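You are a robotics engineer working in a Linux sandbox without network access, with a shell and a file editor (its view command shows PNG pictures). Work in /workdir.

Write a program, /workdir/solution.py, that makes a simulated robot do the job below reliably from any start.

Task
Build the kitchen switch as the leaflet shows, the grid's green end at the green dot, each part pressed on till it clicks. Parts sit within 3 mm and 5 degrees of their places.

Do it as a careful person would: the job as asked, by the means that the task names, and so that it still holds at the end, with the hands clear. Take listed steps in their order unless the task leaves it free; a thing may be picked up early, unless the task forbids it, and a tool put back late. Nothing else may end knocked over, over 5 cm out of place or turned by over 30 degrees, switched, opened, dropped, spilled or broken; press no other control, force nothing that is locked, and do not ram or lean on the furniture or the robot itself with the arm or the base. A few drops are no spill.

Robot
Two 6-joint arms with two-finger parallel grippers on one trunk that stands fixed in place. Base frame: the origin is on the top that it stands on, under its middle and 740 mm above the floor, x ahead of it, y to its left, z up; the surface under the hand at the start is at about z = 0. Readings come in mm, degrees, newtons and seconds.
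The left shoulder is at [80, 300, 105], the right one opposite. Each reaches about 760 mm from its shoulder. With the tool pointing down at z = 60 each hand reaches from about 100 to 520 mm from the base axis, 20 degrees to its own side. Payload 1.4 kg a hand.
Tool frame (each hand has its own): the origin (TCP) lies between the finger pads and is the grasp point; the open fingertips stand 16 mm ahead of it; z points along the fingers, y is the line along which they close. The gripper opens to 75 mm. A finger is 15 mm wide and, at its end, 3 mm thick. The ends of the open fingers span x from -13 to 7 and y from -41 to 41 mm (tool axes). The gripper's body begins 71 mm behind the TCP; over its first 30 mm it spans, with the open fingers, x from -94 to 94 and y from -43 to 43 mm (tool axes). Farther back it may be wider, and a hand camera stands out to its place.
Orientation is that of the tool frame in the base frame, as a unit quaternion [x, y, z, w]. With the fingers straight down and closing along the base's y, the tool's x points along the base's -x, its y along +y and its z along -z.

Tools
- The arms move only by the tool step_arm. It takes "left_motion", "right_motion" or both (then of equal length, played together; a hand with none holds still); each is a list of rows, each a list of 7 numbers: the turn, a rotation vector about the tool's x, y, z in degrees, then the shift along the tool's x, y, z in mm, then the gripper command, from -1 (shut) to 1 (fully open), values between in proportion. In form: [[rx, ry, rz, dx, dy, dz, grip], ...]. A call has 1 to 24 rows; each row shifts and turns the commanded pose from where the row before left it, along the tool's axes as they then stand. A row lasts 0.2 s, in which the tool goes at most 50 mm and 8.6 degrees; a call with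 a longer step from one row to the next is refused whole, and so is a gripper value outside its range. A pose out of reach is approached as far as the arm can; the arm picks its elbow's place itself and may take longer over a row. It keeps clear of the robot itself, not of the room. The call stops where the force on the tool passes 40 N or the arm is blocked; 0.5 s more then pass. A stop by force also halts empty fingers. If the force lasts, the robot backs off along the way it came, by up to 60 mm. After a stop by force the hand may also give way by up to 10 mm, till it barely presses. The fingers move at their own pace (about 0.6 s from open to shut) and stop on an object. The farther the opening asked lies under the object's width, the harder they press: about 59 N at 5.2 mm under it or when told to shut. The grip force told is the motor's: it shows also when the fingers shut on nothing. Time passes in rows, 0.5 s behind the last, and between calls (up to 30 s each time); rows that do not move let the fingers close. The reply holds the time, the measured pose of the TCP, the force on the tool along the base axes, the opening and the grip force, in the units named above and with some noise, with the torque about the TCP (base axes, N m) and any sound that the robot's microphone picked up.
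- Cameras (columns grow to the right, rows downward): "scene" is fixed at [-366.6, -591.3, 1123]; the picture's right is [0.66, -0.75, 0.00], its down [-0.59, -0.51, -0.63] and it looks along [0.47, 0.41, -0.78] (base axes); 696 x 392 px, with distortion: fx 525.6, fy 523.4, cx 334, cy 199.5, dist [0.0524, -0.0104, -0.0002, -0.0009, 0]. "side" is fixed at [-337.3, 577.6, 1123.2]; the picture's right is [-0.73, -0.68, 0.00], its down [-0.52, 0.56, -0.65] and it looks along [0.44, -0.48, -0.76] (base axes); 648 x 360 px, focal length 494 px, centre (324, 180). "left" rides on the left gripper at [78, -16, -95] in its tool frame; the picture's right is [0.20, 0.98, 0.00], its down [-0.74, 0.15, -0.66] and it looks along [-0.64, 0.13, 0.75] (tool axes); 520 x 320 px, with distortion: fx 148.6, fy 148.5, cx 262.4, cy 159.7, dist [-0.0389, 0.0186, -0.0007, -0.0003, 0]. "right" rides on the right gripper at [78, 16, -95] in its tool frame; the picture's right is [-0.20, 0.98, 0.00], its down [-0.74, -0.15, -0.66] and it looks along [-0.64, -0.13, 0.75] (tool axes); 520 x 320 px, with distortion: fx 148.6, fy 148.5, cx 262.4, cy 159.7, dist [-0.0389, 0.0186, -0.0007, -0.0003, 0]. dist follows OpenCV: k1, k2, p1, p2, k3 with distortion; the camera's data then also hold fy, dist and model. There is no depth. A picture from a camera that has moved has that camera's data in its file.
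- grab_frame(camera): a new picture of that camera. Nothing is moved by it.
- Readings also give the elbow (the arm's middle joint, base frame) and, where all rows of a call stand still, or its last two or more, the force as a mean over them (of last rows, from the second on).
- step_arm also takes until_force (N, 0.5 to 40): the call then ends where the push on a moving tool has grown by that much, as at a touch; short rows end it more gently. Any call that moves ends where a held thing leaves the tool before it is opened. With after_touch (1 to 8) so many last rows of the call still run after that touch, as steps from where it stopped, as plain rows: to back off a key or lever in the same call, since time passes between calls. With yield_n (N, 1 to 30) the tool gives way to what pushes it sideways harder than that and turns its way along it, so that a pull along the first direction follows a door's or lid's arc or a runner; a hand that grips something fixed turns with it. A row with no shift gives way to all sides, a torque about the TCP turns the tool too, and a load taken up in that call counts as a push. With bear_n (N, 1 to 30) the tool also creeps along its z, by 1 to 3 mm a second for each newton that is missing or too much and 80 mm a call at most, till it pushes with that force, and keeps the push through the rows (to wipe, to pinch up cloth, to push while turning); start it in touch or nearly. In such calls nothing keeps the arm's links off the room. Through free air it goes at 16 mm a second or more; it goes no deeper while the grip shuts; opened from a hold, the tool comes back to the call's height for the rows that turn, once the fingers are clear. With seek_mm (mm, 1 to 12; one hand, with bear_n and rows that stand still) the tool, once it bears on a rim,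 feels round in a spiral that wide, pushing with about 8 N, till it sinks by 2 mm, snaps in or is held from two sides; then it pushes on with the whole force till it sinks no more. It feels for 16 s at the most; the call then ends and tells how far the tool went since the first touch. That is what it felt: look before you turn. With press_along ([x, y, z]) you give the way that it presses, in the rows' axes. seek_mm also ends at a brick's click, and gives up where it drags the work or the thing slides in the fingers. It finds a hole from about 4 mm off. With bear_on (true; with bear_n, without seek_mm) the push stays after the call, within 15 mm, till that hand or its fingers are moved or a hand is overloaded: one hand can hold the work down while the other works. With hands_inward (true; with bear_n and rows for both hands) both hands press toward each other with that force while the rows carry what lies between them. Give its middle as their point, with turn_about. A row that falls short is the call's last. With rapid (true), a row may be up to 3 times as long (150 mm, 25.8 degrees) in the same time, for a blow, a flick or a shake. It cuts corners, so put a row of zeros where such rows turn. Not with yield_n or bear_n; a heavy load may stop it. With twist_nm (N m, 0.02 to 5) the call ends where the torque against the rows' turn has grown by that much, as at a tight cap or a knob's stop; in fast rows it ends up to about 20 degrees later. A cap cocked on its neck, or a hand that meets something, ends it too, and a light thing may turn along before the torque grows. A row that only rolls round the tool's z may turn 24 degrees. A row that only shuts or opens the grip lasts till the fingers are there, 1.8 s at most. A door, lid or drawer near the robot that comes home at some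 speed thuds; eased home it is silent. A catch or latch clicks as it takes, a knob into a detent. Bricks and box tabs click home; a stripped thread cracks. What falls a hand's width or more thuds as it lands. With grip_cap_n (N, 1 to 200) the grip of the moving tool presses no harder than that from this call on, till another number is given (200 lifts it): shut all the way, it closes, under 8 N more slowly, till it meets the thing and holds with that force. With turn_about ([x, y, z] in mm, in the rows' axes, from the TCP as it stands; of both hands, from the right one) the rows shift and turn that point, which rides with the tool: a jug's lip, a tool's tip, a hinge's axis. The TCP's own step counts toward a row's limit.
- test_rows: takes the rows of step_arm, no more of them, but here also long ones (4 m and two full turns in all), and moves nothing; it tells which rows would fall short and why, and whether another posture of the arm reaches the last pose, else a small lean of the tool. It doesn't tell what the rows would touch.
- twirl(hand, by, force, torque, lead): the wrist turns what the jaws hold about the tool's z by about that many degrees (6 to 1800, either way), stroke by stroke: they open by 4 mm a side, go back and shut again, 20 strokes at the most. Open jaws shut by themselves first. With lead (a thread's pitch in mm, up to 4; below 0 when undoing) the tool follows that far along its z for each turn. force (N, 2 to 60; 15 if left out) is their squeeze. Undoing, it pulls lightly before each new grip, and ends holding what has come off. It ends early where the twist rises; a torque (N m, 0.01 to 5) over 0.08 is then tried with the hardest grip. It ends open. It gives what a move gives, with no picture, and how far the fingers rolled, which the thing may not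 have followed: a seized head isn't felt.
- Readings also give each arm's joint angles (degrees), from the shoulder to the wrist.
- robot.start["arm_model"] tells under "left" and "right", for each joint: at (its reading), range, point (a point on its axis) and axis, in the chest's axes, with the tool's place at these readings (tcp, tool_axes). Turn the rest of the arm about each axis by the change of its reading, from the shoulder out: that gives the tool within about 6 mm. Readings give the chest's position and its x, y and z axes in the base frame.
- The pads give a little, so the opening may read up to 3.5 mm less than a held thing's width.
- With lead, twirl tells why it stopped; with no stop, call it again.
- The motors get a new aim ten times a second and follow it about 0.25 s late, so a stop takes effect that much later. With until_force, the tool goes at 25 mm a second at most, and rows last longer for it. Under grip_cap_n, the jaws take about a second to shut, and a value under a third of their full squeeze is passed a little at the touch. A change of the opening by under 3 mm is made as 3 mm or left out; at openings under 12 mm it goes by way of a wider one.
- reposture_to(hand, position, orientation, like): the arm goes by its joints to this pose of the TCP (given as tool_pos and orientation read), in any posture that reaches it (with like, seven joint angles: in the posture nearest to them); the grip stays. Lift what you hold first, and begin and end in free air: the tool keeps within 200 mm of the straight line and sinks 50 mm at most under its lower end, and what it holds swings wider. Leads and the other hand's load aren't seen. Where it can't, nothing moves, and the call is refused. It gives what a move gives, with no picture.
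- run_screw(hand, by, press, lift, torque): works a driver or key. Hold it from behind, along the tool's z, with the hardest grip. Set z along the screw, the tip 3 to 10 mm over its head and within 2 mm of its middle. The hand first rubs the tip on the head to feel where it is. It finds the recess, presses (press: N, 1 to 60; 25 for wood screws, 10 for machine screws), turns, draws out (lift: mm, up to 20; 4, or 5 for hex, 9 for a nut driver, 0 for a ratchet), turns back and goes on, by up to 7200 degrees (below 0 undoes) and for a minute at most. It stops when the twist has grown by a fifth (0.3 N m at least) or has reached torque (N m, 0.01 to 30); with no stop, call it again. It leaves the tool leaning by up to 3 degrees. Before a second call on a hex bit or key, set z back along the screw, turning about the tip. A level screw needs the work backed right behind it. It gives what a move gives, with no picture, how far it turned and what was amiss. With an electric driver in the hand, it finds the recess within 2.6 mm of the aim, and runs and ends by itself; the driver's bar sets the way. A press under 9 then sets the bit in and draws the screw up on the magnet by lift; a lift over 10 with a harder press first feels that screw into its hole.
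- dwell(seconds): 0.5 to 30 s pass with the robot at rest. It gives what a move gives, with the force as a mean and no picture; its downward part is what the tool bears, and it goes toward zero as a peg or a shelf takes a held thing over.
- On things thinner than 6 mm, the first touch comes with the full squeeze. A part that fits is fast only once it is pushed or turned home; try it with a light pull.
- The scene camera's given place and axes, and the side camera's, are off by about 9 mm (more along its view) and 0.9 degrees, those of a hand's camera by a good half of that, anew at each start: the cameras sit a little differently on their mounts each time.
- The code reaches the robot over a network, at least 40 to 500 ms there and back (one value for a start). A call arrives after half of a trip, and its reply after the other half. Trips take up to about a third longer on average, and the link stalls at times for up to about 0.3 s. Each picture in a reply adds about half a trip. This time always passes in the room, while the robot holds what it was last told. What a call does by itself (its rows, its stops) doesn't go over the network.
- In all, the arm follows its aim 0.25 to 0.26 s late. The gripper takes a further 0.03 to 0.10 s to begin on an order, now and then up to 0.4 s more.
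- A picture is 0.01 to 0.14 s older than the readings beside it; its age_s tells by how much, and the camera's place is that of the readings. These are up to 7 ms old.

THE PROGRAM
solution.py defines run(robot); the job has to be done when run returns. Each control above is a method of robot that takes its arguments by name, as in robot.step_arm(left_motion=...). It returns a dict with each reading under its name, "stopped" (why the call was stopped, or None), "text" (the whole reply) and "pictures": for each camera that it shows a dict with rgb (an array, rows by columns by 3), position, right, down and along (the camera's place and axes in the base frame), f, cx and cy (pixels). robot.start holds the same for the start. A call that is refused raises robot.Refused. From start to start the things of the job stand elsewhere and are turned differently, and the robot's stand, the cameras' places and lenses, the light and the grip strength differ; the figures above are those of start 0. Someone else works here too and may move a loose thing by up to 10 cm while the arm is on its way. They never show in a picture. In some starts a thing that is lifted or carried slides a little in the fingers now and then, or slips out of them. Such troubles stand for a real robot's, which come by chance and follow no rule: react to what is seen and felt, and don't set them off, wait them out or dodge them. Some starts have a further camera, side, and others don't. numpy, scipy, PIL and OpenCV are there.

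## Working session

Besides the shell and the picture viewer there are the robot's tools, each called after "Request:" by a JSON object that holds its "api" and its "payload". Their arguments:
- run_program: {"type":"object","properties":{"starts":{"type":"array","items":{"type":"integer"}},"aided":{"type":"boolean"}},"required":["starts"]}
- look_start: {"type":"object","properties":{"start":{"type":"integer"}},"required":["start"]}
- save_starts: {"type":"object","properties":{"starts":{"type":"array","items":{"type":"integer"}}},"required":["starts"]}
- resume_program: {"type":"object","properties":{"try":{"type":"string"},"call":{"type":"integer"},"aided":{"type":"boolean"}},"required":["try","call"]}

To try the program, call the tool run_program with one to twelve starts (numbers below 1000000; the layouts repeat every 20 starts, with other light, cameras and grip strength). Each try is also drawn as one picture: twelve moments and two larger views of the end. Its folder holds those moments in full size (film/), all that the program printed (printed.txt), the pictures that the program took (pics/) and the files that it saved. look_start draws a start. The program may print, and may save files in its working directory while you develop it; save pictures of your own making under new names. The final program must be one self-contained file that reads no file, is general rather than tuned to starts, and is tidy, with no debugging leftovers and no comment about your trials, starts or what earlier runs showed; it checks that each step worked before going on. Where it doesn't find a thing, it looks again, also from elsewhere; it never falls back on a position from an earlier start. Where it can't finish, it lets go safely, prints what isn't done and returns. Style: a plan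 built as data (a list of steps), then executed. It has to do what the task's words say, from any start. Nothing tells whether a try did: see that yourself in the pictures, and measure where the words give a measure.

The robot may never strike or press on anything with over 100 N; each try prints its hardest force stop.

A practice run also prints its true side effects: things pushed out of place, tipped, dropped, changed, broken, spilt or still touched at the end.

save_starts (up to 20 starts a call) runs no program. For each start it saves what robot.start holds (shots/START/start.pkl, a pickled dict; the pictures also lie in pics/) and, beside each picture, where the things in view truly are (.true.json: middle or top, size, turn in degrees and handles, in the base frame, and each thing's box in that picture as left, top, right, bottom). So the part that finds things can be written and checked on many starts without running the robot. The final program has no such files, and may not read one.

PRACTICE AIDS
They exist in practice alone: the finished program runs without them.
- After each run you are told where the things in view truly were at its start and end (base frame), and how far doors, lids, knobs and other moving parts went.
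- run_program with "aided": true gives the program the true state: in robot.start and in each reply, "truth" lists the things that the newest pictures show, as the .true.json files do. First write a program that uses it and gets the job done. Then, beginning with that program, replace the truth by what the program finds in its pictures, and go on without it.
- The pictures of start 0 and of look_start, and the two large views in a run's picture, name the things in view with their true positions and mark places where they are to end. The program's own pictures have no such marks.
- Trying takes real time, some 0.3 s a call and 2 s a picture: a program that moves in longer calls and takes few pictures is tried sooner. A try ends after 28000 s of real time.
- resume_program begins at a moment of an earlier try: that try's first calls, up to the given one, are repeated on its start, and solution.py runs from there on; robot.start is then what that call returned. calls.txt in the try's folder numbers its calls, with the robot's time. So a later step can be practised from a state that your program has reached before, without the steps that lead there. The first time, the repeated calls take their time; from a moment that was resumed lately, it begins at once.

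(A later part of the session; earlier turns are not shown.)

```bash
cd /workdir; cat src/s1_geo.py src/s6_arm.py
```

```text
"""Builds the kitchen switch of the leaflet on its mounting block.

Each arm first calibrates itself on the block and on its own fingers. Things are found by
fitting solid models to the edges in the hand cameras' pictures. Every part is then carried
to its place in one or more planned grasps, set in by eye and pressed till it clicks.
Lengths are in mm, angles in degrees, poses are 4 x 4 matrices.
"""
import copy
import itertools
from collections import namedtuple
from functools import cached_property, lru_cache

import cv2
import numpy as np
from scipy.linalg import block_diag, eigh
from scipy.optimize import least_squares
from scipy.spatial import ConvexHull

# ------------------------------------------------------------------------------- geometry

UP = np.array([0.0, 0.0, 1.0])
DOWNWARD = np.diag([-1.0, 1.0, -1.0, 1.0])


def unit(v):
    return np.asarray(v, float) / np.linalg.norm(v)


def shift(x, y, z):
    pose = np.eye(4)
    pose[:3, 3] = x, y, z
    return pose


def turn(x, y, z):
    """The pose that turns by a rotation vector."""
    pose = np.eye(4)
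    pose[:3, :3] = cv2.Rodrigues(np.radians([float(x), y, z]))[0]
    return pose


def inv(pose):
    out = np.eye(4)
    out[:3, :3] = pose[:3, :3].T
    out[:3, 3] = -pose[:3, 3] @ pose[:3, :3]
    return out


def apply(pose, points):
    return np.asarray(points, float) @ pose[:3, :3].T + pose[:3, 3]


def twist(x, about=(0, 0, 0)):
    """The pose that shifts a point by x[:3] and turns about it by x[3:]."""
    pose = turn(*x[3:])
    pose[:3, 3] = x[:3] + np.asarray(about) - pose[:3, :3] @ about
    return pose


def untwist(pose, about=(0, 0, 0)):
    r = pose[:3, :3]
    sine = np.array([r[2, 1] - r[1, 2], r[0, 2] - r[2, 0], r[1, 0] - r[0, 1]]) / 2
    angle = np.arctan2(np.linalg.norm(sine), (np.trace(r) - 1) / 2)
    vector = sine / np.sinc(angle / np.pi) if angle < 3 else cv2.Rodrigues(r)[0].ravel()
    return np.concatenate([apply(pose, about) - about, np.degrees(vector)])


def apart(a, b, about=(0, 0, 0)):
    """Distance and angle between two poses."""
    x = untwist(inv(a) @ b, about)
    return np.linalg.norm(x[:3]), np.linalg.norm(x[3:])


def bearing(v):
    return np.degrees(np.arctan2(v[1], v[0]))


def angle_between(a, b):
    return np.degrees(np.arccos(np.clip(unit(a) @ unit(b), -1, 1)))


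def spread(*sigmas):
    """The information matrix of independent errors."""
    return np.diag(1 / np.square(np.array(sigmas, float)))


# ----------------------------------------------------------------------------- kinematics

SIDES = {"left": 1, "right": -1}
JOINT_LOW = np.array([-148.0, -88, 25, -88, 2, -118])
JOINT_HIGH = np.array([173.0, 118, 175, 88, 178, 118])
UPPER_ARM, FOREARM, WRIST = 264.0, (245.0, 0.0, 60.0), 74.0
HAND = shift(166.3, 0, -44) @ turn(0, 90, 0)
LINK_MASSES = ((0.0, (0, 0, 0)), (1.2, (0, 0, 132)), (1.0, (122, 0, 50)),
               (0.45, (60, 0, 50)), (0.4, (35, 0, 0)), (0.7, (86, 0, -6)))


def shoulder(side):
    return np.array([60.0, 300.0 * side, 105.0])


def joint_axes(side):
    return np.array([(0, 0, -side), (0, 1, 0), (0, 1, 0), (0, 1, 0), (0, 0, side), (-side, 0, 0)])


def links(side, q):
    """The frames of the six links."""
    origins = (shoulder(side), (20, 0, 0), (0, 0, UPPER_ARM), FOREARM, (WRIST, 0, 0), (0, 0, 0))
    frames = [np.eye(4)]
    for origin, axis, angle in zip(origins, joint_axes(side), q - np.array([0, 0, 90, 0, 90, 0])):
        step = turn(*axis * angle)
        step[:3, 3] = origin
        frames.append(frames[-1] @ step)
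    return np.array(frames[1:])


def forward(side, q):
    return links(side, q)[-1] @ HAND


def inverse(side, tool):
    """The joint angles for a tool pose; NaN where it is out of reach."""
    hand = tool @ inv(HAND)
    wrist = hand[:3, 3] - shoulder(side)
    swing = bearing(wrist)
    r = (turn(0, 0, -swing) @ hand)[:3, :3]
    pitch, yaw = np.arctan2(-r[2, 0], r[0, 0]), np.arcsin(np.clip(r[1, 0], -1, 1))
    out = np.hypot(*wrist[:2]) - 20 - WRIST * np.cos(pitch)
    up = wrist[2] + WRIST * np.sin(pitch)
    span = np.hypot(out, up)
    cosine = (UPPER_ARM ** 2 + span ** 2 - np.dot(FOREARM, FOREARM)) / (2 * UPPER_ARM * span)
    if abs(cosine) > 1:
        return np.full(6, np.nan)
    lift = np.arctan2(out, up) - np.arccos(cosine)
    fore = (np.arctan2(UPPER_ARM * np.cos(lift) - up, out - UPPER_ARM * np.sin(lift))
            + np.arctan2(FOREARM[2], FOREARM[0]))
    roll = np.arctan2(-r[1, 2], r[1, 1])
    return np.degrees([-side * np.radians(swing), lift, fore - lift + np.pi / 2, pitch - fore,
                       np.pi / 2 + side * yaw, -side * roll])


def joint_room(q):
    """How far the nearest joint is from its limit, or the wrist from coming too near the shoulder's upright axis."""
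    lift, fore, pitch = np.radians(np.cumsum(q[1:4]) - (0, 90, 90))
    out = UPPER_ARM * np.sin(lift) + FOREARM[0] * np.cos(fore) + FOREARM[2] * np.sin(fore) + WRIST * np.cos(pitch)
    return np.nan_to_num(np.r_[q - JOINT_LOW, JOINT_HIGH - q, (out - 25) / 3].min(), nan=-99)


def world_axes(side, frames):
    return np.einsum("nij,nj->ni", frames[:, :3, :3], joint_axes(side))


def gravity_torques(side, q):
    frames = links(side, q)
    masses = np.array([mass for mass, _ in LINK_MASSES])
    centres = np.array([apply(frame, at) for frame, (_, at) in zip(frames, LINK_MASSES)])
    levers = [masses[j:] @ (centres[j:] - frames[j, :3, 3]) for j in range(6)]
    return (world_axes(side, frames) * np.cross(levers, -0.00981 * UP)).sum(1)
from s5_search import *  # DEV


# ----------------------------------------------------------------------------------- arms

# An arm's errors: joint offsets, flex per N m, play, the camera's seat and the arm's stand.
OFFSETS, FLEX, PLAY, SEAT, STAND = (slice(6 * i, 6 * i + 6) for i in range(5))
USUAL_ERRORS = np.concatenate([[0, 0.25, -0.65, 0, 0, 0], [0, 0.055, 0.12, 0.36, 0.9, 0], [-0.07, -0.03, -0.02, -0.02, -0.02, -0.01],
                               np.zeros(12)])
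ERROR_SIZES = np.concatenate([[1.8, 0.7, 0.7, 2.2, 2.2, 2.5], [0.01, 0.04, 0.1, 0.2, 0.25, 0.2], np.full(6, 0.04),
                              [4.5, 4, 5.5, 0.5, 0.5, 0.5], [1, 1, 1, 0.25, 0.25, 0.1]])
USUAL_FRICTION = np.array([0.55, 1.05, 1.0, 0.85, 0.9, 0.8])
USUAL_LOADS = np.array([0, 8.5, 5.3, 0.4, 0, 0])
STIFFNESS = np.array([1.4, 1.4, 1.4, 0.175, 0.175, 0.175])
LANDING_SCATTER = 0.14
SHOULDER = np.eye(6)[1]
PARKED = np.array([-20.0, 0, 82, 82, 90, 0])
SWEEPS = ((0, -8), (1, -12), (0, -32), (1, -30), (0, 10), (1, 0), (0, -20))


LAND = []  # DEV
def note(*a): print(*a, file=open("notes.txt", "a"))  # DEV
class Trouble(Exception):
    """A step went wrong in a way that a new attempt may mend."""


class NoWay(Trouble):
    """There is no clear way to a posture."""


def rotation_of(quaternion):
    axis, w = np.array(quaternion[:3]), quaternion[3]
    return turn(*unit(axis) * 2 * np.degrees(np.arctan2(np.linalg.norm(axis), w)))


def quaternion_of(pose):
    vector = np.radians(untwist(pose)[3:])
    half = np.linalg.norm(vector) / 2
    return [*map(float, unit(vector) * np.sin(half)), float(np.cos(half))]


def turn_slopes(axes, pivots, point):
    """Shift of a point and turn for one degree about each axis."""
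    return np.hstack([np.radians(np.cross(axes, point - pivots)), axes]).T


def twist_slopes(frame, pivot, point):
    """The same for a twist along a frame's axes."""
    axes = frame[:3, :3].T
    return np.hstack([np.pad(axes.T, ((0, 3), (0, 0))), turn_slopes(axes, pivot, point)])


def jacobian(side, q, point):
    frames = links(side, q)
    return turn_slopes(world_axes(side, frames), frames[:, :3, 3], point)


def moved_by(motion, side, joints):
    """The joint angles at which the tool has made a motion."""
    moved = inverse(side, motion @ forward(side, joints))
    return joints if np.isnan(moved).any() else moved


class Posture:
    """What the motors read, and which way each joint turned last."""

    def __init__(self, side, joints, ways):
        self.side, self.joints, self.ways = side, joints, ways
        self.torques = gravity_torques(side, joints)

    def true_joints(self, errors):
        return self.joints + errors[OFFSETS] + errors[FLEX] * self.torques + errors[PLAY] * self.ways

    def tool(self, errors):
        return twist(errors[STAND], shoulder(self.side)) @ forward(self.side, self.true_joints(errors))


def camera_seat(side, errors):
    return twist(errors[SEAT], MOUNTS[side][:3, 3]) @ MOUNTS[side]


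class HandView(View):
    """A hand camera's picture, placed by its arm's calibration."""

    def __init__(self, picture, arm):
        super().__init__(picture, None)
        self.arm, self.posture, self.opening = arm, arm.posture, arm.opening
        self.place()

    def place(self):
        self.seat = camera_seat(self.arm.side, self.arm.errors)
        self.tool = self.posture.tool(self.arm.errors)
        self.pose = self.tool @ self.seat
        self.wood = self.wood if self.arm.wood is None else self.arm.wood
        self.blinds = [(hand_blind(round(self.opening), 1.5), inv(self.seat))]

    def slopes(self, point):
        """How each of the arm's errors twists the camera about a point."""
        side = self.arm.side
        joints = jacobian(side, self.posture.true_joints(self.arm.errors), point)
        return np.hstack([joints, joints * self.posture.torques, joints * self.posture.ways,
                          twist_slopes(self.tool, self.pose[:3, 3], point), twist_slopes(np.eye(4), shoulder(side), point)])


class Drag:
    """Learns how far each joint trails its aim, by the way it turns and the load that it bears."""

    def __init__(self, side):
        self.side = side
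        self.weights = np.outer(USUAL_FRICTION, (0, 1, 0, 0))
        self.doubt = np.tile(np.diag(np.square([0.3, 0.2, 0.2, 0.15])), (6, 1, 1))

    def features(self, joints, ways):
        loads = (gravity_torques(self.side, joints) - USUAL_LOADS) / (1, 3, 1.5, 0.7, 0.5, 1)
        return np.column_stack([np.ones(6), ways * np.ones(6), loads, ways * loads])

    def leads(self, joints, ways):
        """The leads that turn the joints; with no way, those at which they are as loath to turn either way."""
        return (self.weights * self.features(joints, ways)).sum(1)

    def learn(self, joints, ways, misses, distance):
        self.doubt[:, 0, 0] += 0.002 + 0.0006 * min(distance, 40)
        for j, row in enumerate(self.features(joints, ways)):
            if ways[j]:
                gain = self.doubt[j] @ row / (row @ self.doubt[j] @ row + LANDING_SCATTER ** 2)
                self.weights[j] += gain * np.clip(misses[j], -0.7, 0.7)
                self.doubt[j] -= np.outer(gain, row @ self.doubt[j])


class Arm:
    """One arm: its readings, its calibration and joint moves that allow for friction.

    The readings are told in a frame that is a little off the motors' own: `base` leads from it to theirs.
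    """

    def __init__(self, robot, name):
        self.robot, self.name, self.side = robot, name, SIDES[name]
        self.errors, self.base = USUAL_ERRORS.copy(), np.eye(4)
        self.drag = Drag(self.side)
        self.posture, self.wood, self.clicks = None, None, 0
        self.held, self.grasp, self.held_width, self.loose_opening = None, None, 0.0, FULL_OPENING
        self.read(robot.start)
        self.aim, self.asked_opening = self.joints, FULL_OPENING

    def read(self, reply):
        reading = {key: np.array(reply[f"{self.name}_{key}"])
                   for key in ("joint angles", "tool_pos", "orientation", "opening", "force")}
        joints = np.delete(reading["joint angles"], 2)
        tool = forward(self.side, joints)
        miss = np.concatenate([reading["tool_pos"] - tool[:3, 3],
                               untwist(rotation_of(reading["orientation"]) @ inv(tool))[3:]])
        slopes, trust = jacobian(self.side, joints, tool[:3, 3]), spread(0.1, 0.1, 0.1, 0.07, 0.07, 0.07)
        self.told = joints + np.linalg.solve(slopes.T @ trust @ slopes + spread(*[0.05] * 6), slopes.T @ trust @ miss)
        joints = moved_by(self.base, self.side, self.told)
        ways = np.zeros(6) if self.posture is None else np.clip(self.posture.ways + (joints - self.joints) / 0.15, -1, 1)
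        self.posture, self.joints = Posture(self.side, joints, ways), joints
        self.opening, self.force = float(reading["opening"]), reading["force"]
        self.listen(reply)

    def listen(self, reply):
        sounds = [line for line in reply["text"].splitlines() if line.startswith("heard")]
        self.clicks += any("snap" in line or "click" in line for line in sounds)
        for line in reply.get("text", "").splitlines():  # DEV
            if not line.startswith(("t:", "left_", "right_", "chest", "left joints", "right joints", "camera", "picture", "taken", "stops so")): note("   >>", line[:200])  # DEV

    @property
    def tool(self):
        return self.posture.tool(self.errors)

    @property
    def parked(self):
        return np.abs(self.joints - PARKED).max() < 3

    def tool_at(self, joints):
        return Posture(self.side, joints, np.zeros(6)).tool(self.errors)

    def joints_for(self, tool):
        """The readings at which the tool truly has this pose."""
        true = inverse(self.side, inv(twist(self.errors[STAND], shoulder(self.side))) @ tool)
        if np.isnan(true).any():
            return true
        joints = true - self.errors[OFFSETS]
        return joints - self.errors[FLEX] * gravity_torques(self.side, joints)

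    def look(self):
        reply = self.robot.grab_frame(camera=self.name)
        self.listen(reply)
        return HandView(reply["pictures"][self.name], self)

    def resync(self):
        """Sets the commanded pose to where the arm is."""
        tool = forward(self.side, self.told)
        self.aim = self.joints
        try:
            self.read(self.robot.reposture_to(hand=self.name, position=tool[:3, 3].tolist(), orientation=quaternion_of(tool),
                                              like=np.insert(self.told, 2, 0).tolist()))
        except self.robot.Refused:
            pass

    def find_base(self):
        """Turns single joints of the parked arm; friction holds the others, so in the motors' frame they stand still."""
        def base(x):
            return twist(np.r_[x, 0], shoulder(self.side))

        def misses(x):
            turns = [np.delete(np.diff([moved_by(base(x), self.side, told) for told in ends], axis=0), j) for j, ends in sweeps]
            return np.concatenate([*np.divide(turns, 0.08), x / (25, 25, 25, 3, 3)])

        sweeps, x = [], np.zeros(5)
        for joint, angle in SWEEPS:
            before, step = self.told, np.eye(6)[joint] * (angle - self.joints[joint])
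            path = self.timed([self.joints, self.joints + step], 25)
            self.send([self.aimed(row, np.sign(step)) for row in (*path, path[-1], path[-1])])
            sweeps.append((joint, (before, self.told)))
            x = least_squares(misses, x, loss="cauchy", x_scale=(5, 5, 5, 1, 1)).x
            change, self.base = base(x) @ inv(self.base), base(x)
            self.aim, self.joints = (moved_by(change, self.side, joints) for joints in (self.aim, self.joints))
            note("  base", x, np.abs(misses(x)).max(), misses(x)[-10:-5])  # DEV
        self.relax()

    def send(self, aims, **options):
        """Plays joint aims as rows; returns the last reply."""
        grip, steps = 2 * self.asked_opening / FULL_OPENING - 1, []
        for before, aim in zip([self.aim, *aims], aims):
            distance, angle = apart(forward(self.side, before), forward(self.side, aim))
            steps += list(np.linspace(before, aim, int(max(distance / 44, angle / 7.5)) + 2)[1:])
        for first in range(0, len(steps), 24):
            rows = []
            for aim in steps[first:first + 24]:
                step = untwist(inv(forward(self.side, self.aim)) @ forward(self.side, aim))
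                rows.append([*step[3:].tolist(), *step[:3].tolist(), float(grip)])
                self.aim = aim
            reply = self.robot.step_arm(**{self.name + "_motion": rows}, **options)
            self.read(reply)
            if "out of reach" in reply["text"]: note("   SHORT", np.round(steps[first:first + 24], 1).tolist(), self.joints, self.told); print(np.round(steps[first:first + 24], 1), self.joints, self.told)  # DEV
            if reply["stopped"] or "out of reach" in reply["text"]:
                self.resync()
            self.feel_load()
            if reply["stopped"]:
                break
            if "out of reach" in reply["text"]:
                raise NoWay(f"the {self.name} arm fell short of its path")
        return reply

    def feel_load(self):
        if self.held and self.opening < self.held_width - 6:
            part, self.held = self.held, None
            part.pose = self.tool @ self.grasp
            part.lose()
            raise Trouble(f"the {part.name} slipped out of the fingers")

    def timed(self, path, speed):
        """Rows along a joint path that start and end gently; speed in mm a row."""
        tools = [forward(self.side, q) for q in path]
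        steps = [max(distance, 5.5 * angle) for distance, angle in map(apart, tools, tools[1:])]
        along = np.concatenate([[0], np.cumsum(steps)])
        count = int(along[-1] / speed) + 3
        pace = np.minimum(np.minimum(np.arange(count), np.arange(count)[::-1]) + 0.6, 2.2)
        marks = np.cumsum(pace) / pace.sum() * along[-1]
        return np.column_stack([np.interp(marks, along, column) for column in np.transpose(path)])

    def aimed(self, joints, ways=0):
        return joints + self.drag.leads(joints, ways)

    def follow(self, path, speed=30.0, free=True):
        """Moves through joint readings, each joint aimed ahead by its friction; then relaxes."""
        start = self.joints
        rows = self.timed([start, *path], speed)
        ways, aims, stuck_at, turned_at = np.zeros(6), [], start, start
        for i, row in enumerate(rows):
            ahead = rows[min(i + 1, len(rows) - 1)] - stuck_at
            turning = (np.abs(ahead) > 0.1) & (np.sign(ahead) != ways)
            ways, turned_at = np.where(turning, np.sign(ahead), ways), np.where(turning, stuck_at, turned_at)
            stuck_at = np.where(ways * (row - stuck_at) > 0, row, stuck_at)
            aims.append(self.aimed(row, ways))
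        reply = self.send(aims + [aims[-1]] * 2 + [self.aimed(rows[-1])] * 2)
        if free and not reply["stopped"]:
            LAND.append(("follow", self.side, rows[-1], ways * (np.abs(rows[-1] - turned_at) > 0.8), rows[-1] - self.joints, aims[-1] - self.joints))  # DEV
            self.drag.learn(rows[-1], ways * (np.abs(rows[-1] - turned_at) > 0.8), rows[-1] - self.joints, np.abs(rows[-1] - start).max())
        return reply

    def raised(self, joints, height):
        """The posture from which the shoulder alone lowers the tool by that height."""
        rate = jacobian(self.side, joints, forward(self.side, joints)[:3, 3])[2, 1]
        return joints + SHOULDER * height / min(rate, -1.5)

    def lift(self, height):
        return self.follow([self.raised(self.joints, height)], 14, free=False)

    def nudge(self, step, ways):
        """Turns some joints by a little: as they stick and jump, they are backed off and come up anew."""
        target = self.joints + step
        back = self.aimed(target - 1.3 * ways, -ways)
        run = [self.aimed(target - left * ways, ways) for left in (0.9, 0.35, 0, 0, 0)]
        self.send([back, back, *run, self.aimed(target)])
        LAND.append(("nudge", self.side, target, ways, target - self.joints, run[-1] - self.joints))  # DEV
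        self.drag.learn(target, ways, target - self.joints, 0)

    def line_up(self, goal, points, tolerance):
        """Nudges joints till the shoulder alone would bring some points of the hand to their goal.

        Returns the posture that the shoulder has to complete.
        """
        spots = apply(self.tool_at(goal), points)
        slopes = np.vstack([jacobian(self.side, goal + self.errors[OFFSETS], spot)[:3] for spot in spots]) / np.sqrt(len(spots))
        sinking = slopes[2::3].sum(0) / slopes[2::3, 1].sum()
        slopes = slopes - np.outer(slopes[:, 1], sinking)
        groups = [list(group) for count in range(1, 6) for group in itertools.combinations((0, 2, 3, 4, 5), count)]
        for count in range(12):
            miss = slopes @ (self.joints - goal)
            if np.linalg.norm(miss) < tolerance * (1 + count / 12):
                break
            options = []
            for group in groups:
                step = np.zeros(6)
                step[group] = -np.linalg.lstsq(slopes[:, group], miss, rcond=None)[0]
                scatter = np.linalg.norm(slopes[:, group]) * LANDING_SCATTER
                options.append((np.linalg.norm(miss + slopes @ step) ** 2 + 0.4 * scatter ** 2, step))
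            step = min(options, key=lambda option: option[0])[1]
            self.nudge(step, np.where(np.abs(step) > 0.7, np.sign(step), (step != 0) * np.where(sinking < -0.05, -1, 1)))
        note("   land", count, "%.2f" % np.linalg.norm(miss))  # DEV
        return self.joints + SHOULDER * (goal[1] - self.joints[1] - sinking @ ((self.joints - goal) * (1 - SHOULDER)))

    def lower(self, joints):
        """Turns only the shoulder to its angle in a posture; the aim stays ahead."""
        path = self.timed([self.joints, self.joints + SHOULDER * (joints - self.joints)], 10)
        return self.send([self.aimed(row, SHOULDER) for row in (*path, path[-1], path[-1])])

    def descend(self, joints, tolerance):
        """Lowers the hand by the shoulder to within some mm of a posture, unless it meets something."""
        self.lower(joints)
        per_mm = (joints - self.raised(joints, 1))[1]
        for _ in range(4):
            step = SHOULDER * (joints - self.joints)
            if not tolerance * per_mm < abs(step[1]) < max(1.2, 6 * per_mm):
                break
            self.nudge(step, SHOULDER)
        was, aim = self.joints, self.aim  # DEV
        self.relax()
        note("   descend", was - joints, "lead", aim - was, "relax", self.joints - was, "%.2f" % per_mm)  # DEV

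    def relax(self):
        rest = self.aimed(self.joints)
        if np.abs(self.aim - rest).max() > 0.5:
            self.send([(self.aim + rest) / 2, rest, rest])

    def bear(self, base, point, force):
        """Aims each joint beyond a posture by what it takes to push a point down with a force."""
        torques = -force * np.degrees(jacobian(self.side, base + self.errors[OFFSETS], point)[2]) / 1000
        aim = self.aimed(base, SHOULDER) + torques / STIFFNESS
        return self.send([*np.linspace(self.aim, aim, 4)[1:], aim])

    def set_opening(self, opening, **options):
        self.asked_opening = opening
        return self.send([self.aim], **options)

    def balls(self, joints, opening):
        """Balls that cover the hand and those that cover the arm up to it, in the room."""
        tool = self.tool_at(joints)
        hand = hand_balls(self.side, round(opening))
        frames = links(self.side, joints + self.errors[OFFSETS])
        wrist = [(*apply(frames[3], (x, 0, z)), 42) for x, z in ((0, 0), (WRIST, 0), (WRIST, 50))]
        forearm = [(*apply(frames[2], (x, 0, 55)), 38) for x in range(0, 220, 40)]
        upper = [(*apply(frames[1], (0, 0, z)), 45) for z in range(0, 280, 38)]
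        return np.column_stack([apply(tool, hand[:, :3]), hand[:, 3]]), np.array(wrist + forearm), np.array(upper)
```

```bash
cd /workdir; cat src/s7_room.py src/s10_parts.py
```

```text
from s6_arm import *  # DEV


# ------------------------------------------------------------------------ room and routes

class Thing:
    """Something on the table: its shape and, while known, its pose."""

    def __init__(self, name, shape, pose=None):
        self.name, self.shape, self.pose, self.last_seen = name, shape, pose, None

    @property
    def middle(self):
        return apply(self.pose, self.shape.middle)

    def lose(self):
        self.last_seen, self.pose = self.middle, None


ROBOT_FEET = Shape([drum("dark", (110, 0), (110, 900), sides=8)]
                   + [piece for y in (-300, 300) for piece in (drum("dark", (110, 0), (110, 150), at=(60, y), sides=8),
                                                               box("dark", 110, 230, 0, 25, (60, y)))], 50)
# Till the room has been seen, the hands keep above the work and out of the table's far side.
UNSEEN = Shape([box("dark", 2000, 2000, 0, 60), Solid("dark", [(x + 0.4 * z, y, z) for x in (425, 900)
                                                              for y in (-900, 900) for z in (0, 300)])], 50)
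ROOMY = 40.0


def gap_to(balls, shape, pose):
    """The least distance of some balls from a shape, told up to ROOMY."""
    near = np.linalg.norm(balls[:, :3] - apply(pose, shape.middle), axis=1) - balls[:, 3] < shape.radius + ROOMY
    gaps = shape.gaps(apply(inv(pose), balls[near, :3])).min(-1) - balls[near, 3]
    return gaps.min(initial=ROOMY)


def gap_between(some, others):
    distances = np.linalg.norm(some[:, None, :3] - others[:, :3], axis=2)
    return (distances - some[:, 3:] - others[:, 3]).min()


class Room:
    """What the arms have to keep clear of."""

    def __init__(self, arms):
        self.arms, self.things, self.unseen = arms, [], True

    @property
    def clicks(self):
        return sum(arm.clicks for arm in self.arms)

    def obstacles(self, but=()):
        held = [arm.held for arm in self.arms]
        known = [(thing.shape, thing.pose) for thing in self.things
                 if thing.pose is not None and thing not in but and thing not in held]
        return known + [(UNSEEN, np.eye(4))] * self.unseen

    def gauge(self, arm, opening=None, obstacles=None, load=None):
        """A function that tells how clear a posture is with the other arm parked; the load is (shape, pose in the hand)."""
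        opening = arm.opening if opening is None else opening
        obstacles = self.obstacles() if obstacles is None else obstacles
        other, = (each for each in self.arms if each is not arm)
        hand, *limbs = other.balls(PARKED, other.opening)
        other_balls = np.vstack([hand[::7] + (0, 0, 0, 15), hand[-8:], *limbs])
        cargo = np.zeros((0, 3)) if load is None else apply(load[1], load[0].lines[0][::3])

        def clearance(joints):
            if joint_room(joints) < 2:
                return -99.0
            hand, forearm, upper = arm.balls(joints, opening)
            coarse = np.vstack([hand[::15], hand[-28:], forearm[:3]])
            own = min(gap_between(coarse, upper), gap_between(np.vstack([coarse, forearm]), other_balls) - 10,
                      gap_to(coarse, ROBOT_FEET, np.eye(4)))
            balls = np.vstack([hand, forearm, np.pad(apply(arm.tool_at(joints), cargo), ((0, 0), (0, 1)))])
            return min(own - 5, (balls[:, 2] - balls[:, 3]).min(), *(gap_to(balls, *thing) for thing in obstacles))

        return clearance

    def route(self, arm, start, goal, margin):
        """A joint path to the goal, arched as little as will keep the margin."""
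        clearance = self.gauge(arm, load=arm.held and (arm.held.shape, arm.grasp))
        t = np.linspace(0, 1, int(np.abs(goal - start).max() / 3) + 14)[:, None]
        from_end = np.minimum(t, 1 - t)
        ends = np.where(t < 0.5, clearance(start), clearance(goal))
        needed = np.minimum(margin, ends - 1 + margin * from_end / 0.2)[:, 0]
        best = (-np.inf, None)
        for lift, stretch in sorted(itertools.product((0, 4, 9, 16, 26, 38, 52), (0, 8, 18, 32, -10, -22)), key=np.linalg.norm):
            wait = 0.15 if lift or stretch else 0.0
            path = start + (goal - start) * np.clip((t - wait) / (1 - 2 * wait), 0, 1)
            path = path - np.sin(np.minimum(from_end / 0.25, 1) * np.pi / 2) * (0, lift, stretch, 0, 0, 0)
            spare, detour = np.inf, 0.03 * np.hypot(lift, stretch)
            for joints, need in zip(path, needed):
                spare = min(spare, clearance(joints) - need)
                if spare - detour < best[0]:
                    break
            if spare >= 0:
                return path
            best = max(best, (spare - detour, path), key=lambda pair: pair[0])
        if best[0] < -0.6 * margin:
            raise NoWay(f"the {arm.name} arm has no clear way")
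        return best[1]

    def travel(self, arm, goal, margin=12.0):
        try:
            path = self.route(arm, arm.joints, goal, margin)
        except NoWay:
            path = np.vstack([self.route(arm, arm.joints, PARKED, margin), self.route(arm, PARKED, goal, margin)])
        reply = arm.follow(path)
        if reply["stopped"]:
            raise Trouble(f"the {arm.name} arm was stopped on its way: {reply['stopped']}")

    def back_off(self, arm):
        """Lifts a hand that is close to something."""
        if not arm.parked and self.gauge(arm, load=arm.held and (arm.held.shape, arm.grasp))(arm.joints) < 10:
            arm.lift(40)

    def park(self, arm):
        if not arm.parked:
            self.travel(arm, PARKED)

    def make_room_for(self, arm):
        for other in self.arms:
            if other is not arm:
                self.park(other)

    def tour(self, arm, postures):
        """Views from those of some postures to which there is a way."""
        views = []
        for joints in postures:
            try:
                self.travel(arm, joints, 15)
            except NoWay:
                continue
            views.append(arm.look())
        return views

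    def viewpoints(self, arm, target, distances, count, lean, scatter=0.0, margin=15.0):
        """Unlike postures from which the hand's camera sees a point or what lies round it, in a handy order."""
        random, clearance = np.random.default_rng(len(self.things) + int(abs(arm.joints).sum())), self.gauge(arm)
        swing, found = bearing(target - shoulder(arm.side)), []
        for _ in range(150 * count):
            yaw, pitch, roll = random.uniform(-1, 1, 3) * (115, lean, lean)
            tool = turn(0, 0, swing + yaw) @ turn(0, pitch, 0) @ turn(roll, 0, 0) @ DOWNWARD
            sight = unit((random.uniform(-0.45, -0.25), random.uniform(-0.2, 0.2), 1)) * random.uniform(*distances)
            spot = target + random.uniform(-1, 1, 3) * (scatter, scatter, 0)
            tool[:3, 3] = spot - tool[:3, :3] @ (MOUNTS[arm.side][:3, 3] + sight)
            joints = arm.joints_for(tool)
            if joint_room(joints) > 4 and clearance(joints) >= margin:
                found.append(joints)
            if len(found) == 8 * count:
                break
        weights = np.array([1.5, 1.5, 1.5, 1, 1.5, 0.6])
        chosen = found[:1]
        while found and len(chosen) < count:
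            chosen.append(max(found, key=lambda q: np.linalg.norm((q - chosen) * weights, axis=1).min()))
        ordered = [arm.joints]
        while chosen:
            ordered.append(chosen.pop(int(np.linalg.norm((chosen - ordered[-1]) * weights, axis=1).argmin())))
        return ordered[1:]
from s9_survey import *  # DEV


# ---------------------------------------------------------------------------- recognising

RESTING = spread(5, 5, 5, 14, 14, 14)
LEAST_MERIT = 0.12
END_OVER_END = twist(np.array([0, 0, 0, 180, 0, 0]), KNOB.middle)


def resting(shape, attitude, support):
    """The pose in which a shape with this attitude has its middle over the origin and touches the support."""
    x, y, _ = apply(attitude, shape.middle)
    return shift(-x, -y, support - apply(attitude, shape.corners)[:, 2].min()) @ attitude


def collide(shape, pose, other_shape, other_pose):
    core = np.vstack([shape.hull.corners * k + shape.middle * (1 - k) for k in (0.3, 0.7)])
    bulk = other_shape if other_shape.radius > 100 else other_shape.hull
    return (bulk.gaps(apply(inv(other_pose) @ pose, core)).min(1) < 0).mean() > 0.2


def best_views(views, shape, pose, count, others=()):
    """The views that show most of a shape."""
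    return sorted(views, key=lambda view: -Match(view, shape, pose, 3, others).weight.sum())[:count]


def search_poses(part, supports):
    step = 15 if part.shape.radius < 40 else 6
    poses = []
    for attitude, support in itertools.product(part.attitudes, supports):
        folds = len(part.shape.symmetries) if abs(attitude[2, 2]) > 0.999 else 1
        poses += [yaw @ resting(part.shape, attitude, support) for yaw in yaws(0, 360 / folds, step)]
    return poses


def bore_vote(views, pose):
    """Above zero where the views show the knob's bore at its foot or none at its top, below zero the other way round."""
    circle = np.array([(np.cos(a), np.sin(a), 0) for a in np.arange(8) * np.pi / 4])
    vote = 0.0
    for view, (sign, height) in itertools.product(views, ((1, 0), (-1, KNOB.size[2]))):
        local = inv(view.pose) @ pose @ shift(0, 0, height)
        facing, spots = sign * unit(local[:3, 3]) @ local[:3, 2], apply(local, np.vstack([1.2 * circle, 6.5 * circle]))
        if facing > 0.5 and view.shows(spots[:8]).all():
            light = view.colours(view.pixels(spots)[None])[0].mean(1)
            vote += sign * facing ** 2 * np.clip((0.9 - light[:8].mean() / np.median(light[8:])) / 0.1, -1, 2)
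            note("    bore", sign, "%.2f %.2f" % (facing, light[:8].mean() / np.median(light[8:])))  # DEV
    return vote


class Sight:
    """A part's best fit from a guess and from some guesses that lean, and its merit by edges and paints."""

    def __init__(self, part, guess, views, others=(), tries=0):
        shape, self.part, self.views = part.shape, part, views
        leans = np.random.default_rng(1).normal(size=(tries, 6)) * (1.5, 1.5, 1.5, *[min(250 / shape.radius, 18)] * 3)
        fit = max((Fit(shape, guess @ twist(x, shape.middle), views, RESTING, NEAR[:-1], others, guess)
                   for x in [np.zeros(6), *leans]), key=lambda fit: fit.score)
        self.pose = fit.pose
        lowest = apply(fit.pose, shape.corners)[:, 2].min()
        shown = ramp(np.median([match.share for match in fit.matches]), 0.05, 0.3)
        self.merit = fit.score * (0.2 + 0.8 * paint_score(views, shape, fit.pose, others)) * shown * (lowest > -5)


def recognise(parts, evidence, supports, others, block):
    """Gives their poses to those of some parts that the evidence shows, the surest first."""
    def free(part, pose):
        return part.in_place(block, pose) or not any(collide(part.shape, pose, *other) for other in others)

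    others, sights = list(others), []
    for part in parts:
        found = evidence.search(part.shape, search_poses(part, supports), 6, lambda pose: free(part, pose))
        guesses = [pose for _, pose in found]
        if part.offered:
            guesses += [block.pose @ shift(0, 0, height) @ part.seat for height in np.arange(0, part.entry, 5)]
        if part.pose is not None:
            guesses.append(part.pose)
            part.lose()
        sights += [Sight(part, pose, best_views(evidence.views, part.shape, pose, 5, others), others) for pose in guesses]
    while sights:
        part = max(sights, key=lambda sight: sight.merit).part
        rivals = sorted((sight for sight in sights if sight.part is part), key=lambda sight: -sight.merit)[:3]
        best = max((Sight(part, rival.pose, rival.views, others, 4) for rival in rivals if rival.merit >= rivals[0].merit / 3),
                   key=lambda sight: sight.merit * free(part, sight.pose))
        part.merit = best.merit  # DEV
        if best.merit > LEAST_MERIT and free(part, best.pose):
            part.pose = best.pose
            others.append((part.shape, part.pose))
        sights = [sight for sight in sights if sight.part is not part and free(sight.part, sight.pose)]
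```

```bash
cd /workdir; cat src/s11_plan.py src/s14_job.py
```

```text
from s10_parts import *  # DEV


# ----------------------------------------------------------------------- parts and grasps

FINGERTIPS = np.array([2.4, 0, 15.5])
PAD = np.array([(x, 0, z) for z in np.arange(15.5, -13, -1.5)
                for x in np.linspace(FINGER_FRONT, finger_back(z), int(24 - z) * 2 // 3 + 1)])
PAD_PRESSURE = np.interp(PAD[:, 2], (-13, 15.5), (0.1, 1))

DBG = False  # DEV
Grasp = namedtuple("Grasp", "pose width opening cost")


def side_grasps(width, face, angles, lying=None, places=(0,), cost=0.0, yaw=0):
    """Grasps that pinch a part across its y, on a face (half its length, lowest z, highest z).

    An angle leans the hand from above toward the part's x. The fingertips stay inside the face's
    far edge and, where the hand leans much, above the x given as `lying`. A yaw turns all this.
    """
    half, low, high = face
    tips = np.stack(np.meshgrid(np.arange(1 - half, half - 1, 0.5), [0], np.arange(low - 4, high + 4, 0.5)), axis=-1)
    tips, grasps = np.float32(tips.reshape(-1, 1, 3)), []
    for angle, roll in itertools.product(angles, (0, 180)):
        tool = turn(0, angle, 0) @ turn(0, 0, roll) @ DOWNWARD @ shift(*-FINGERTIPS)
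        x, _, z = np.moveaxis(tips + np.float32(apply(tool, PAD)), -1, 0)
        barred = (z < low + 2 if angle <= 90 else z > high - 2) & (np.abs(x) < half + 2)
        if lying is not None and 20 < angle < 160:
            barred |= x < lying
        pressure = ((np.abs(x) < half) & (z > low) & (z < high)) * np.float32(PAD_PRESSURE)
        hold = pressure.sum(1)
        merit = hold * (1 - 0.06 * np.abs((x * pressure).sum(1)) / (hold + 0.1)) * ~barred.any(1)
        if merit.max() > 5:
            pose, weak = shift(*tips[merit.argmax(), 0]) @ tool, ramp(merit.max(), 20, 5)
            grasps += [Grasp(turn(0, 0, yaw) @ shift(place, 0, 0) @ pose, width, min(width + spare, FULL_OPENING),
                             cost + weak + 0.004 * abs(place) + tight) for place in places for spare, tight in ((16.5, 0), (10, 0.3))]
            if DBG: print(width, angle, roll, round(float(merit.max())))  # DEV
    return grasps


class Part(Thing):
    """A part of the switch, how it may lie and be held, and where it belongs on the block.

    `entry` is how far above its seat it meets what takes it, `lies` are the turns in which it may
    be found, `rests` the tilts in which it may be put down on the way, each with a cost, and `tips`
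    the opening and the height at which the fingertips press it.
    """

    def __init__(self, name, shape, seat, entry, grasps, lies, rests, tips, hand):
        super().__init__(name, shape)
        self.seat, self.entry, self.grasps = seat, entry, grasps
        self.depth = max(0.65 * entry, entry - 5)
        self.attitudes = [turn(*vector) for vector in lies]
        self.rests, self.tips, self.hand = rests, tips, hand
        self.offered = self.fitted = False

    def off_seat(self, block, pose):
        """How far the part is off its seat at a pose: sideways, upward and in angle."""
        offsets = [untwist(inv(block.pose @ self.seat @ symmetry) @ pose) for symmetry in self.shape.symmetries]
        x = min(offsets, key=lambda x: abs(x[5]))
        return np.hypot(x[0], x[1]), x[2], np.linalg.norm(x[3:5] if self.shape is KNOB else x[3:])

    def in_place(self, block, pose):
        """Whether at this pose the part stands in what takes it, so that it only has to be pressed."""
        aside, above, angle = self.off_seat(block, pose)
        return aside < 2.5 + 0.1 * above and -4 < above < self.entry - 1 and angle < min(250 / self.shape.radius, 10)


def make_parts():
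    face = (HEAD[0] / 2, 3.3, HEAD_TOP)
    heads = (side_grasps(HEAD[1], face, (0, 15, 25, 35, 42, 50, 58, 66, 76, 87), -7)
             + side_grasps(HEAD[1], face, (58, 72, 87), 3, cost=0.6)
             + side_grasps(28.1, (10.5, -19, -2.5), (95, 115, 135), -5, cost=0.3)
             + side_grasps(28.1, (10.5, -19, -2.5), (95, 115), 3, cost=0.7)
             + side_grasps(HEAD[0], (HEAD[1] / 2, 0, HEAD_TOP), (25, 40, 55), -8, cost=1.0, yaw=90))
    plate = side_grasps(48.1, (9, 0.3, 8), (0, 20, -20), None, (0, -25, 25))
    shell = side_grasps(58.4, (9, 3, 13.6), (0, 20, -20), None, (0, -25, 25))
    cap = (side_grasps(23.7, (7.2, -1.3, 8.2), (0, 15, 25, 33, 40, 48, 56, 66, 77), -4.5)
           + side_grasps(18.2, (4.9, -12, -1), (115, 135), -4, cost=1.0)
           + side_grasps(14.4, (11.8, -0.3, 8.2), (25, 40, 55), -6, cost=1.0, yaw=90))
    barrel = side_grasps(21.1, (5, 1, 14.6), range(0, 181, 15), -6)
    level, on_head = (0, 0, 0), (180, 0, 0)
    modules = [Part(name, shape, shift((slot - 1.5) * PITCH, 0, BLOCK_TOP + 8), 24, heads,
                    ((0, -87, 0), (76, 0, 0), level, on_head), {0: 0.3, 87: 0.2}, (19, HEAD_TOP + rocker), "right")
               for slot, (name, shape, rocker) in enumerate([("dimmer", DIMMER, 0), ("black switch", BLACK_SWITCH, 2.5),
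                                                             ("red switch", RED_SWITCH, 2.5), ("fuse module", FUSE_MODULE, 0)])]
    on_block, on_module = shift(0, 0, BLOCK_TOP), shift(0, 0, HEAD_TOP)
    return [Part("grid", GRID, on_block, 5, plate, (level,), {0: 0.2}, (36, 8), "left"), *modules,
            Part("cover", COVER, on_block, 10, shell, (level,), {0: 0.2}, (42, 13.6), "left"),
            Part("fuse carrier", CARRIER, modules[3].seat @ on_module, 15, cap,
                 ((0, -77, 0), (77, 0, 0), level, on_head), {77: 0.2}, (6, 8.2), "right"),
            Part("knob", KNOB, modules[0].seat @ on_module, 10, barrel,
                 (level, (0, -35, 0), (0, -90, 0)), {0: 0.2, 90: 1.5}, (6, 15.6), "right")]


# ---------------------------------------------------------------------- planning regrasps

MOST_TILT = 68.0

Leg = namedtuple("Leg", "arm start grasp stop final")


def support_heights(points, things):
    """The height of what lies under each of some points."""
    above = np.column_stack([points[:, :2], np.full(len(points), 300.0)])
    heights = np.zeros(len(points))
    for shape, pose in things:
        reach = shape.crossings(apply(inv(pose), above), apply(inv(pose), above * (1, 1, 0))).min(1)
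        heights = np.maximum(heights, 300 * (1 - reach))
    return heights


class Planner:
    """Finds the cheapest chain of grasps and rests that takes a part to its seat."""

    def __init__(self, room, block, part, barred):
        self.room, self.part, self.barred = room, part, barred
        self.obstacles = room.obstacles(but=[part])
        self.holds = [(arm, grasp) for arm in room.arms for grasp in part.grasps]
        holders = [arm for arm in room.arms if arm.held is part]
        self.holds += [(arm, Grasp(inv(arm.grasp), arm.held_width, arm.loose_opening, 0)) for arm in holders]
        self.gauges = {key: room.gauge(*key, self.obstacles) for key in {(arm, grasp.opening) for arm, grasp in self.holds}}
        starts = [part.pose @ symmetry for symmetry in part.shape.symmetries]
        seats = [block.pose @ part.seat @ symmetry for symmetry in part.shape.symmetries]
        rests, self.rest_costs = self.rests(block)
        self.poses, self.count = starts + seats + rests, len(starts)
        downward = -np.array([pose[2, :3] for pose in self.poses]) @ np.array([grasp.pose[:3, 2] for _, grasp in self.holds]).T
        tilts = np.degrees(np.arccos(np.clip(downward, -1, 1)))
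        self.costs = np.where(tilts < MOST_TILT, 0.5 + 0.3 * (tilts / 45) ** 3, np.inf)
        self.costs[self.count:2 * self.count] += 0.6 * (tilts[self.count:2 * self.count] / 45) ** 2
        self.costs += [0.15 * (arm.name != part.hand) + grasp.cost / 2 for arm, grasp in self.holds]
        self.checked, self.standing = np.isinf(self.costs), {}
        if holders:
            self.costs[:self.count], self.checked[:self.count] = np.inf, True
            self.costs[0, -1] = 0

    def spots(self, block):
        """Level places with room round them, on the block and off it."""
        points = np.stack(np.meshgrid(np.arange(170, 460, 20), np.arange(-500, 501, 20)), axis=-1).reshape(-1, 2)
        circle = [(np.cos(a), np.sin(a)) for a in np.arange(12) * np.pi / 6]
        reach = self.part.shape.radius
        heights = np.array([support_heights(points + offset, self.obstacles)
                            for offset in [(0, 0), *(k * reach * np.array(c) for k in (0.5, 1) for c in circle)]])
        tall = np.array([support_heights(points + (reach + k) * np.array(c), self.obstacles) for k in (15, 40) for c in circle])
        cramp = (tall > heights[0] + 4).mean(0) + np.linalg.norm(points - self.part.middle[:2], axis=1) / 1500
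        spots = []
        for i in np.argsort(cramp):
            spot = np.array([*points[i], heights[0, i]])
            if np.ptp(heights[:, i]) < 0.5 and spot[2] < 12 and all(np.linalg.norm(spot - other) > 70 for other in spots):
                spots.append(spot)
        on_block = [(x, y, BLOCK_TOP) for x, y in [(94, 0), (94, 44), (88, 46), (45, 50), (0, 50)]] if reach < 40 else []
        mirrored = {(a * x, b * y, z) for x, y, z in on_block for a in (-1, 1) for b in (-1, 1)}
        return spots[:12] + [apply(block.pose, spot) for spot in sorted(mirrored)]

    def rests(self, block):
        poses, costs = [], []
        for spot, (tilt, cost) in itertools.product(self.spots(block), self.part.rests.items()):
            pose = resting(self.part.shape, turn(0, -tilt, 0), 0)
            poses += [shift(*spot) @ yaw @ pose for yaw in yaws(0, 360, 30)]
            costs += [cost + np.linalg.norm(spot[:2] - self.part.middle[:2]) / 3000] * 12
        return poses, np.array(costs)

    def stands(self, row):
        """Whether the part would have level ground under it and room round it at a rest."""
        if row not in self.standing:
            shape, pose = self.part.shape, self.poses[row]
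            corners, middle = apply(pose, shape.corners), apply(pose, shape.middle)
            ground = corners[:, 2].min()
            feet = corners[corners[:, 2] < ground + 1.5]
            feet = feet + 4 * (feet - middle) / np.linalg.norm((feet - middle)[:, :2], axis=1, keepdims=True)
            body = np.column_stack([apply(pose, shape.lines[0][::4]) + 7 * UP, np.zeros(len(shape.lines[0][::4]))])
            self.standing[row] = (np.abs(support_heights(feet, self.obstacles) - ground).max() < 0.6
                                  and all(gap_to(body, *thing) > 6 for thing in self.obstacles))
        return self.standing[row]

    def extra_cost(self, row, column):
        """What a grasp costs at a pose for being cramped, or for being hard to watch."""
        arm, grasp = self.holds[column]
        at_seat = self.count <= row < 2 * self.count
        if row >= 2 * self.count and not self.stands(row):
            self.costs[row] = np.inf
            return np.inf
        grace = 2.0 * (arm.held is self.part and column == len(self.holds) - 1)
        tool = shift(0, 0, 0.3 * self.part.entry if at_seat else grace) @ self.poses[row] @ grasp.pose
        joints = arm.joints_for(tool)
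        gap, clearance = np.inf, self.gauges[arm, grasp.opening]
        if joint_room(joints) + grace < 5:
            return np.inf
        if at_seat and joint_room(arm.joints_for(shift(0, 0, 0.7 * self.part.entry) @ tool)) + grace < 4:
            return np.inf
        for height in (0, 12, 30, 55):
            gap = min(gap, clearance(arm.raised(joints, height)) + 0.5 * (height > 0) + grace)
            if gap < 0.7:
                return np.inf
        gap = min(gap + 4, *(clearance(joints + way * np.eye(6)[j] * 0.8) + 2.5 + grace for j in (0, 3) for way in (-1, 1)))
        sight = angle_between((tool @ MOUNTS[arm.side])[:3, 2], -UP)
        tried = sum(other is arm and max(apart(tool, pose)) < 9 for other, pose in self.barred)
        reach = np.linalg.norm((tool[:3, 3] - shoulder(arm.side))[:2])
        return (0.6 * ramp(gap, 5, 0) + 0.3 * ramp(joint_room(joints), 10, 5) + (0.1 + 0.6 * at_seat) * ramp(sight, 50, 90)
                + 0.4 * ramp(reach, 450, 550) + 0.3 * ramp(reach, 170, 110) + 0.5 * tried)

    def cheapest(self, costs):
        """The cost and the (row, column) pairs of the best chain of up to four grasps."""
        starts, seats, rests = np.split(costs, [self.count, 2 * self.count])
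        holding, trail, best = starts.min(0), [], (np.inf, [])
        for _ in range(4):
            column = np.argmin(holding + seats.min(0))
            if holding[column] + seats[:, column].min() < best[0]:
                total, chain = holding[column] + seats[:, column].min(), [(self.count + seats[:, column].argmin(), column)]
                for lying, before in trail[::-1]:
                    row = np.argmin(lying + rests[:, column])
                    chain += [(2 * self.count + row, column), (2 * self.count + row, np.argmin(before + rests[row]))]
                    column = chain[-1][1]
                best = total, [(starts[:, column].argmin(), column)] + chain[::-1]
            if not len(rests) or best[0] < holding.min() + 1.5:
                break
            trail.append(((holding + rests).min(1) + self.rest_costs, holding))
            holding = (trail[-1][0][:, None] + rests).min(0)
        return best

    def first_leg(self):
        """The first leg of the best chain; grasps are checked only when they come up in one."""
        best = (np.inf, [])
        for turn_count in itertools.count():
            bound, chain = self.cheapest(self.costs)
            if best[0] <= bound + turn_count / 1500:
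                break
            for row, column in sorted(chain):
                if not self.checked[row, column]:
                    extra = self.extra_cost(row, column)
                    self.costs[row, column] += extra
                    self.checked[row, column] = True
                    bound += extra
                    if extra > 0.1:
                        break
            else:
                best = min(best, (bound, chain))
        if not best[1]:
            raise NoWay(f"there is no way to take the {self.part.name}")
        (start, column), (stop, _) = best[1][:2]
        self.best, self.turns = best, turn_count  # DEV
        arm, grasp = self.holds[column]
        return Leg(arm, self.poses[start], grasp, self.poses[stop], stop < 2 * self.count)
from s13_fit import *  # DEV


# -------------------------------------------------------------------------------- the job

Step = namedtuple("Step", "action subject attempts")
PLAN = [Step("survey", "table", 4),
        Step("fit", "grid", 10),
        Step("fit", "dimmer", 10),
        Step("fit", "black switch", 10),
        Step("fit", "red switch", 10),
        Step("fit", "fuse module", 10),
        Step("fit", "cover", 10),
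        Step("fit", "fuse carrier", 10),
        Step("fit", "knob", 10)]
LAST_STEP = Step("clear", "hands", 4)


class Job:
    """Carries out the steps of the plan."""

    def __init__(self, robot):
        self.robot, self.room = robot, Room([Arm(robot, name) for name in SIDES])
        self.parts = {part.name: part for part in make_parts()}
        self.scout = Scout(robot, self.room, list(self.parts.values()))
        self.fitter = Fitter(self.room, self.scout)

    def survey(self, _):
        self.scout.map_room()

    def fit(self, name):
        self.fitter.fit(self.parts[name])

    def clear(self, _):
        self.fitter.clear_hands()

    def attempt(self, step):
        """Tells whether the step worked in one of its attempts."""
        for _ in range(step.attempts):
            note("STEP", step.action, step.subject)  # DEV
            try:
                getattr(self, step.action)(step.subject)
                return True
            except Exception as trouble:
                if not isinstance(trouble, Trouble): import traceback; print(traceback.format_exc(limit=-3))  # DEV
                print(f"{step.action} {step.subject}: {trouble}")
                note("TROUBLE", trouble)  # DEV
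        return False


def run(robot):
    job = Job(robot)
    undone = list(itertools.dropwhile(job.attempt, PLAN))
    if not job.attempt(LAST_STEP):
        undone.append(LAST_STEP)
    print("Not done: " + ", ".join(f"{step.action} {step.subject}" for step in undone) if undone else "Done.")
```

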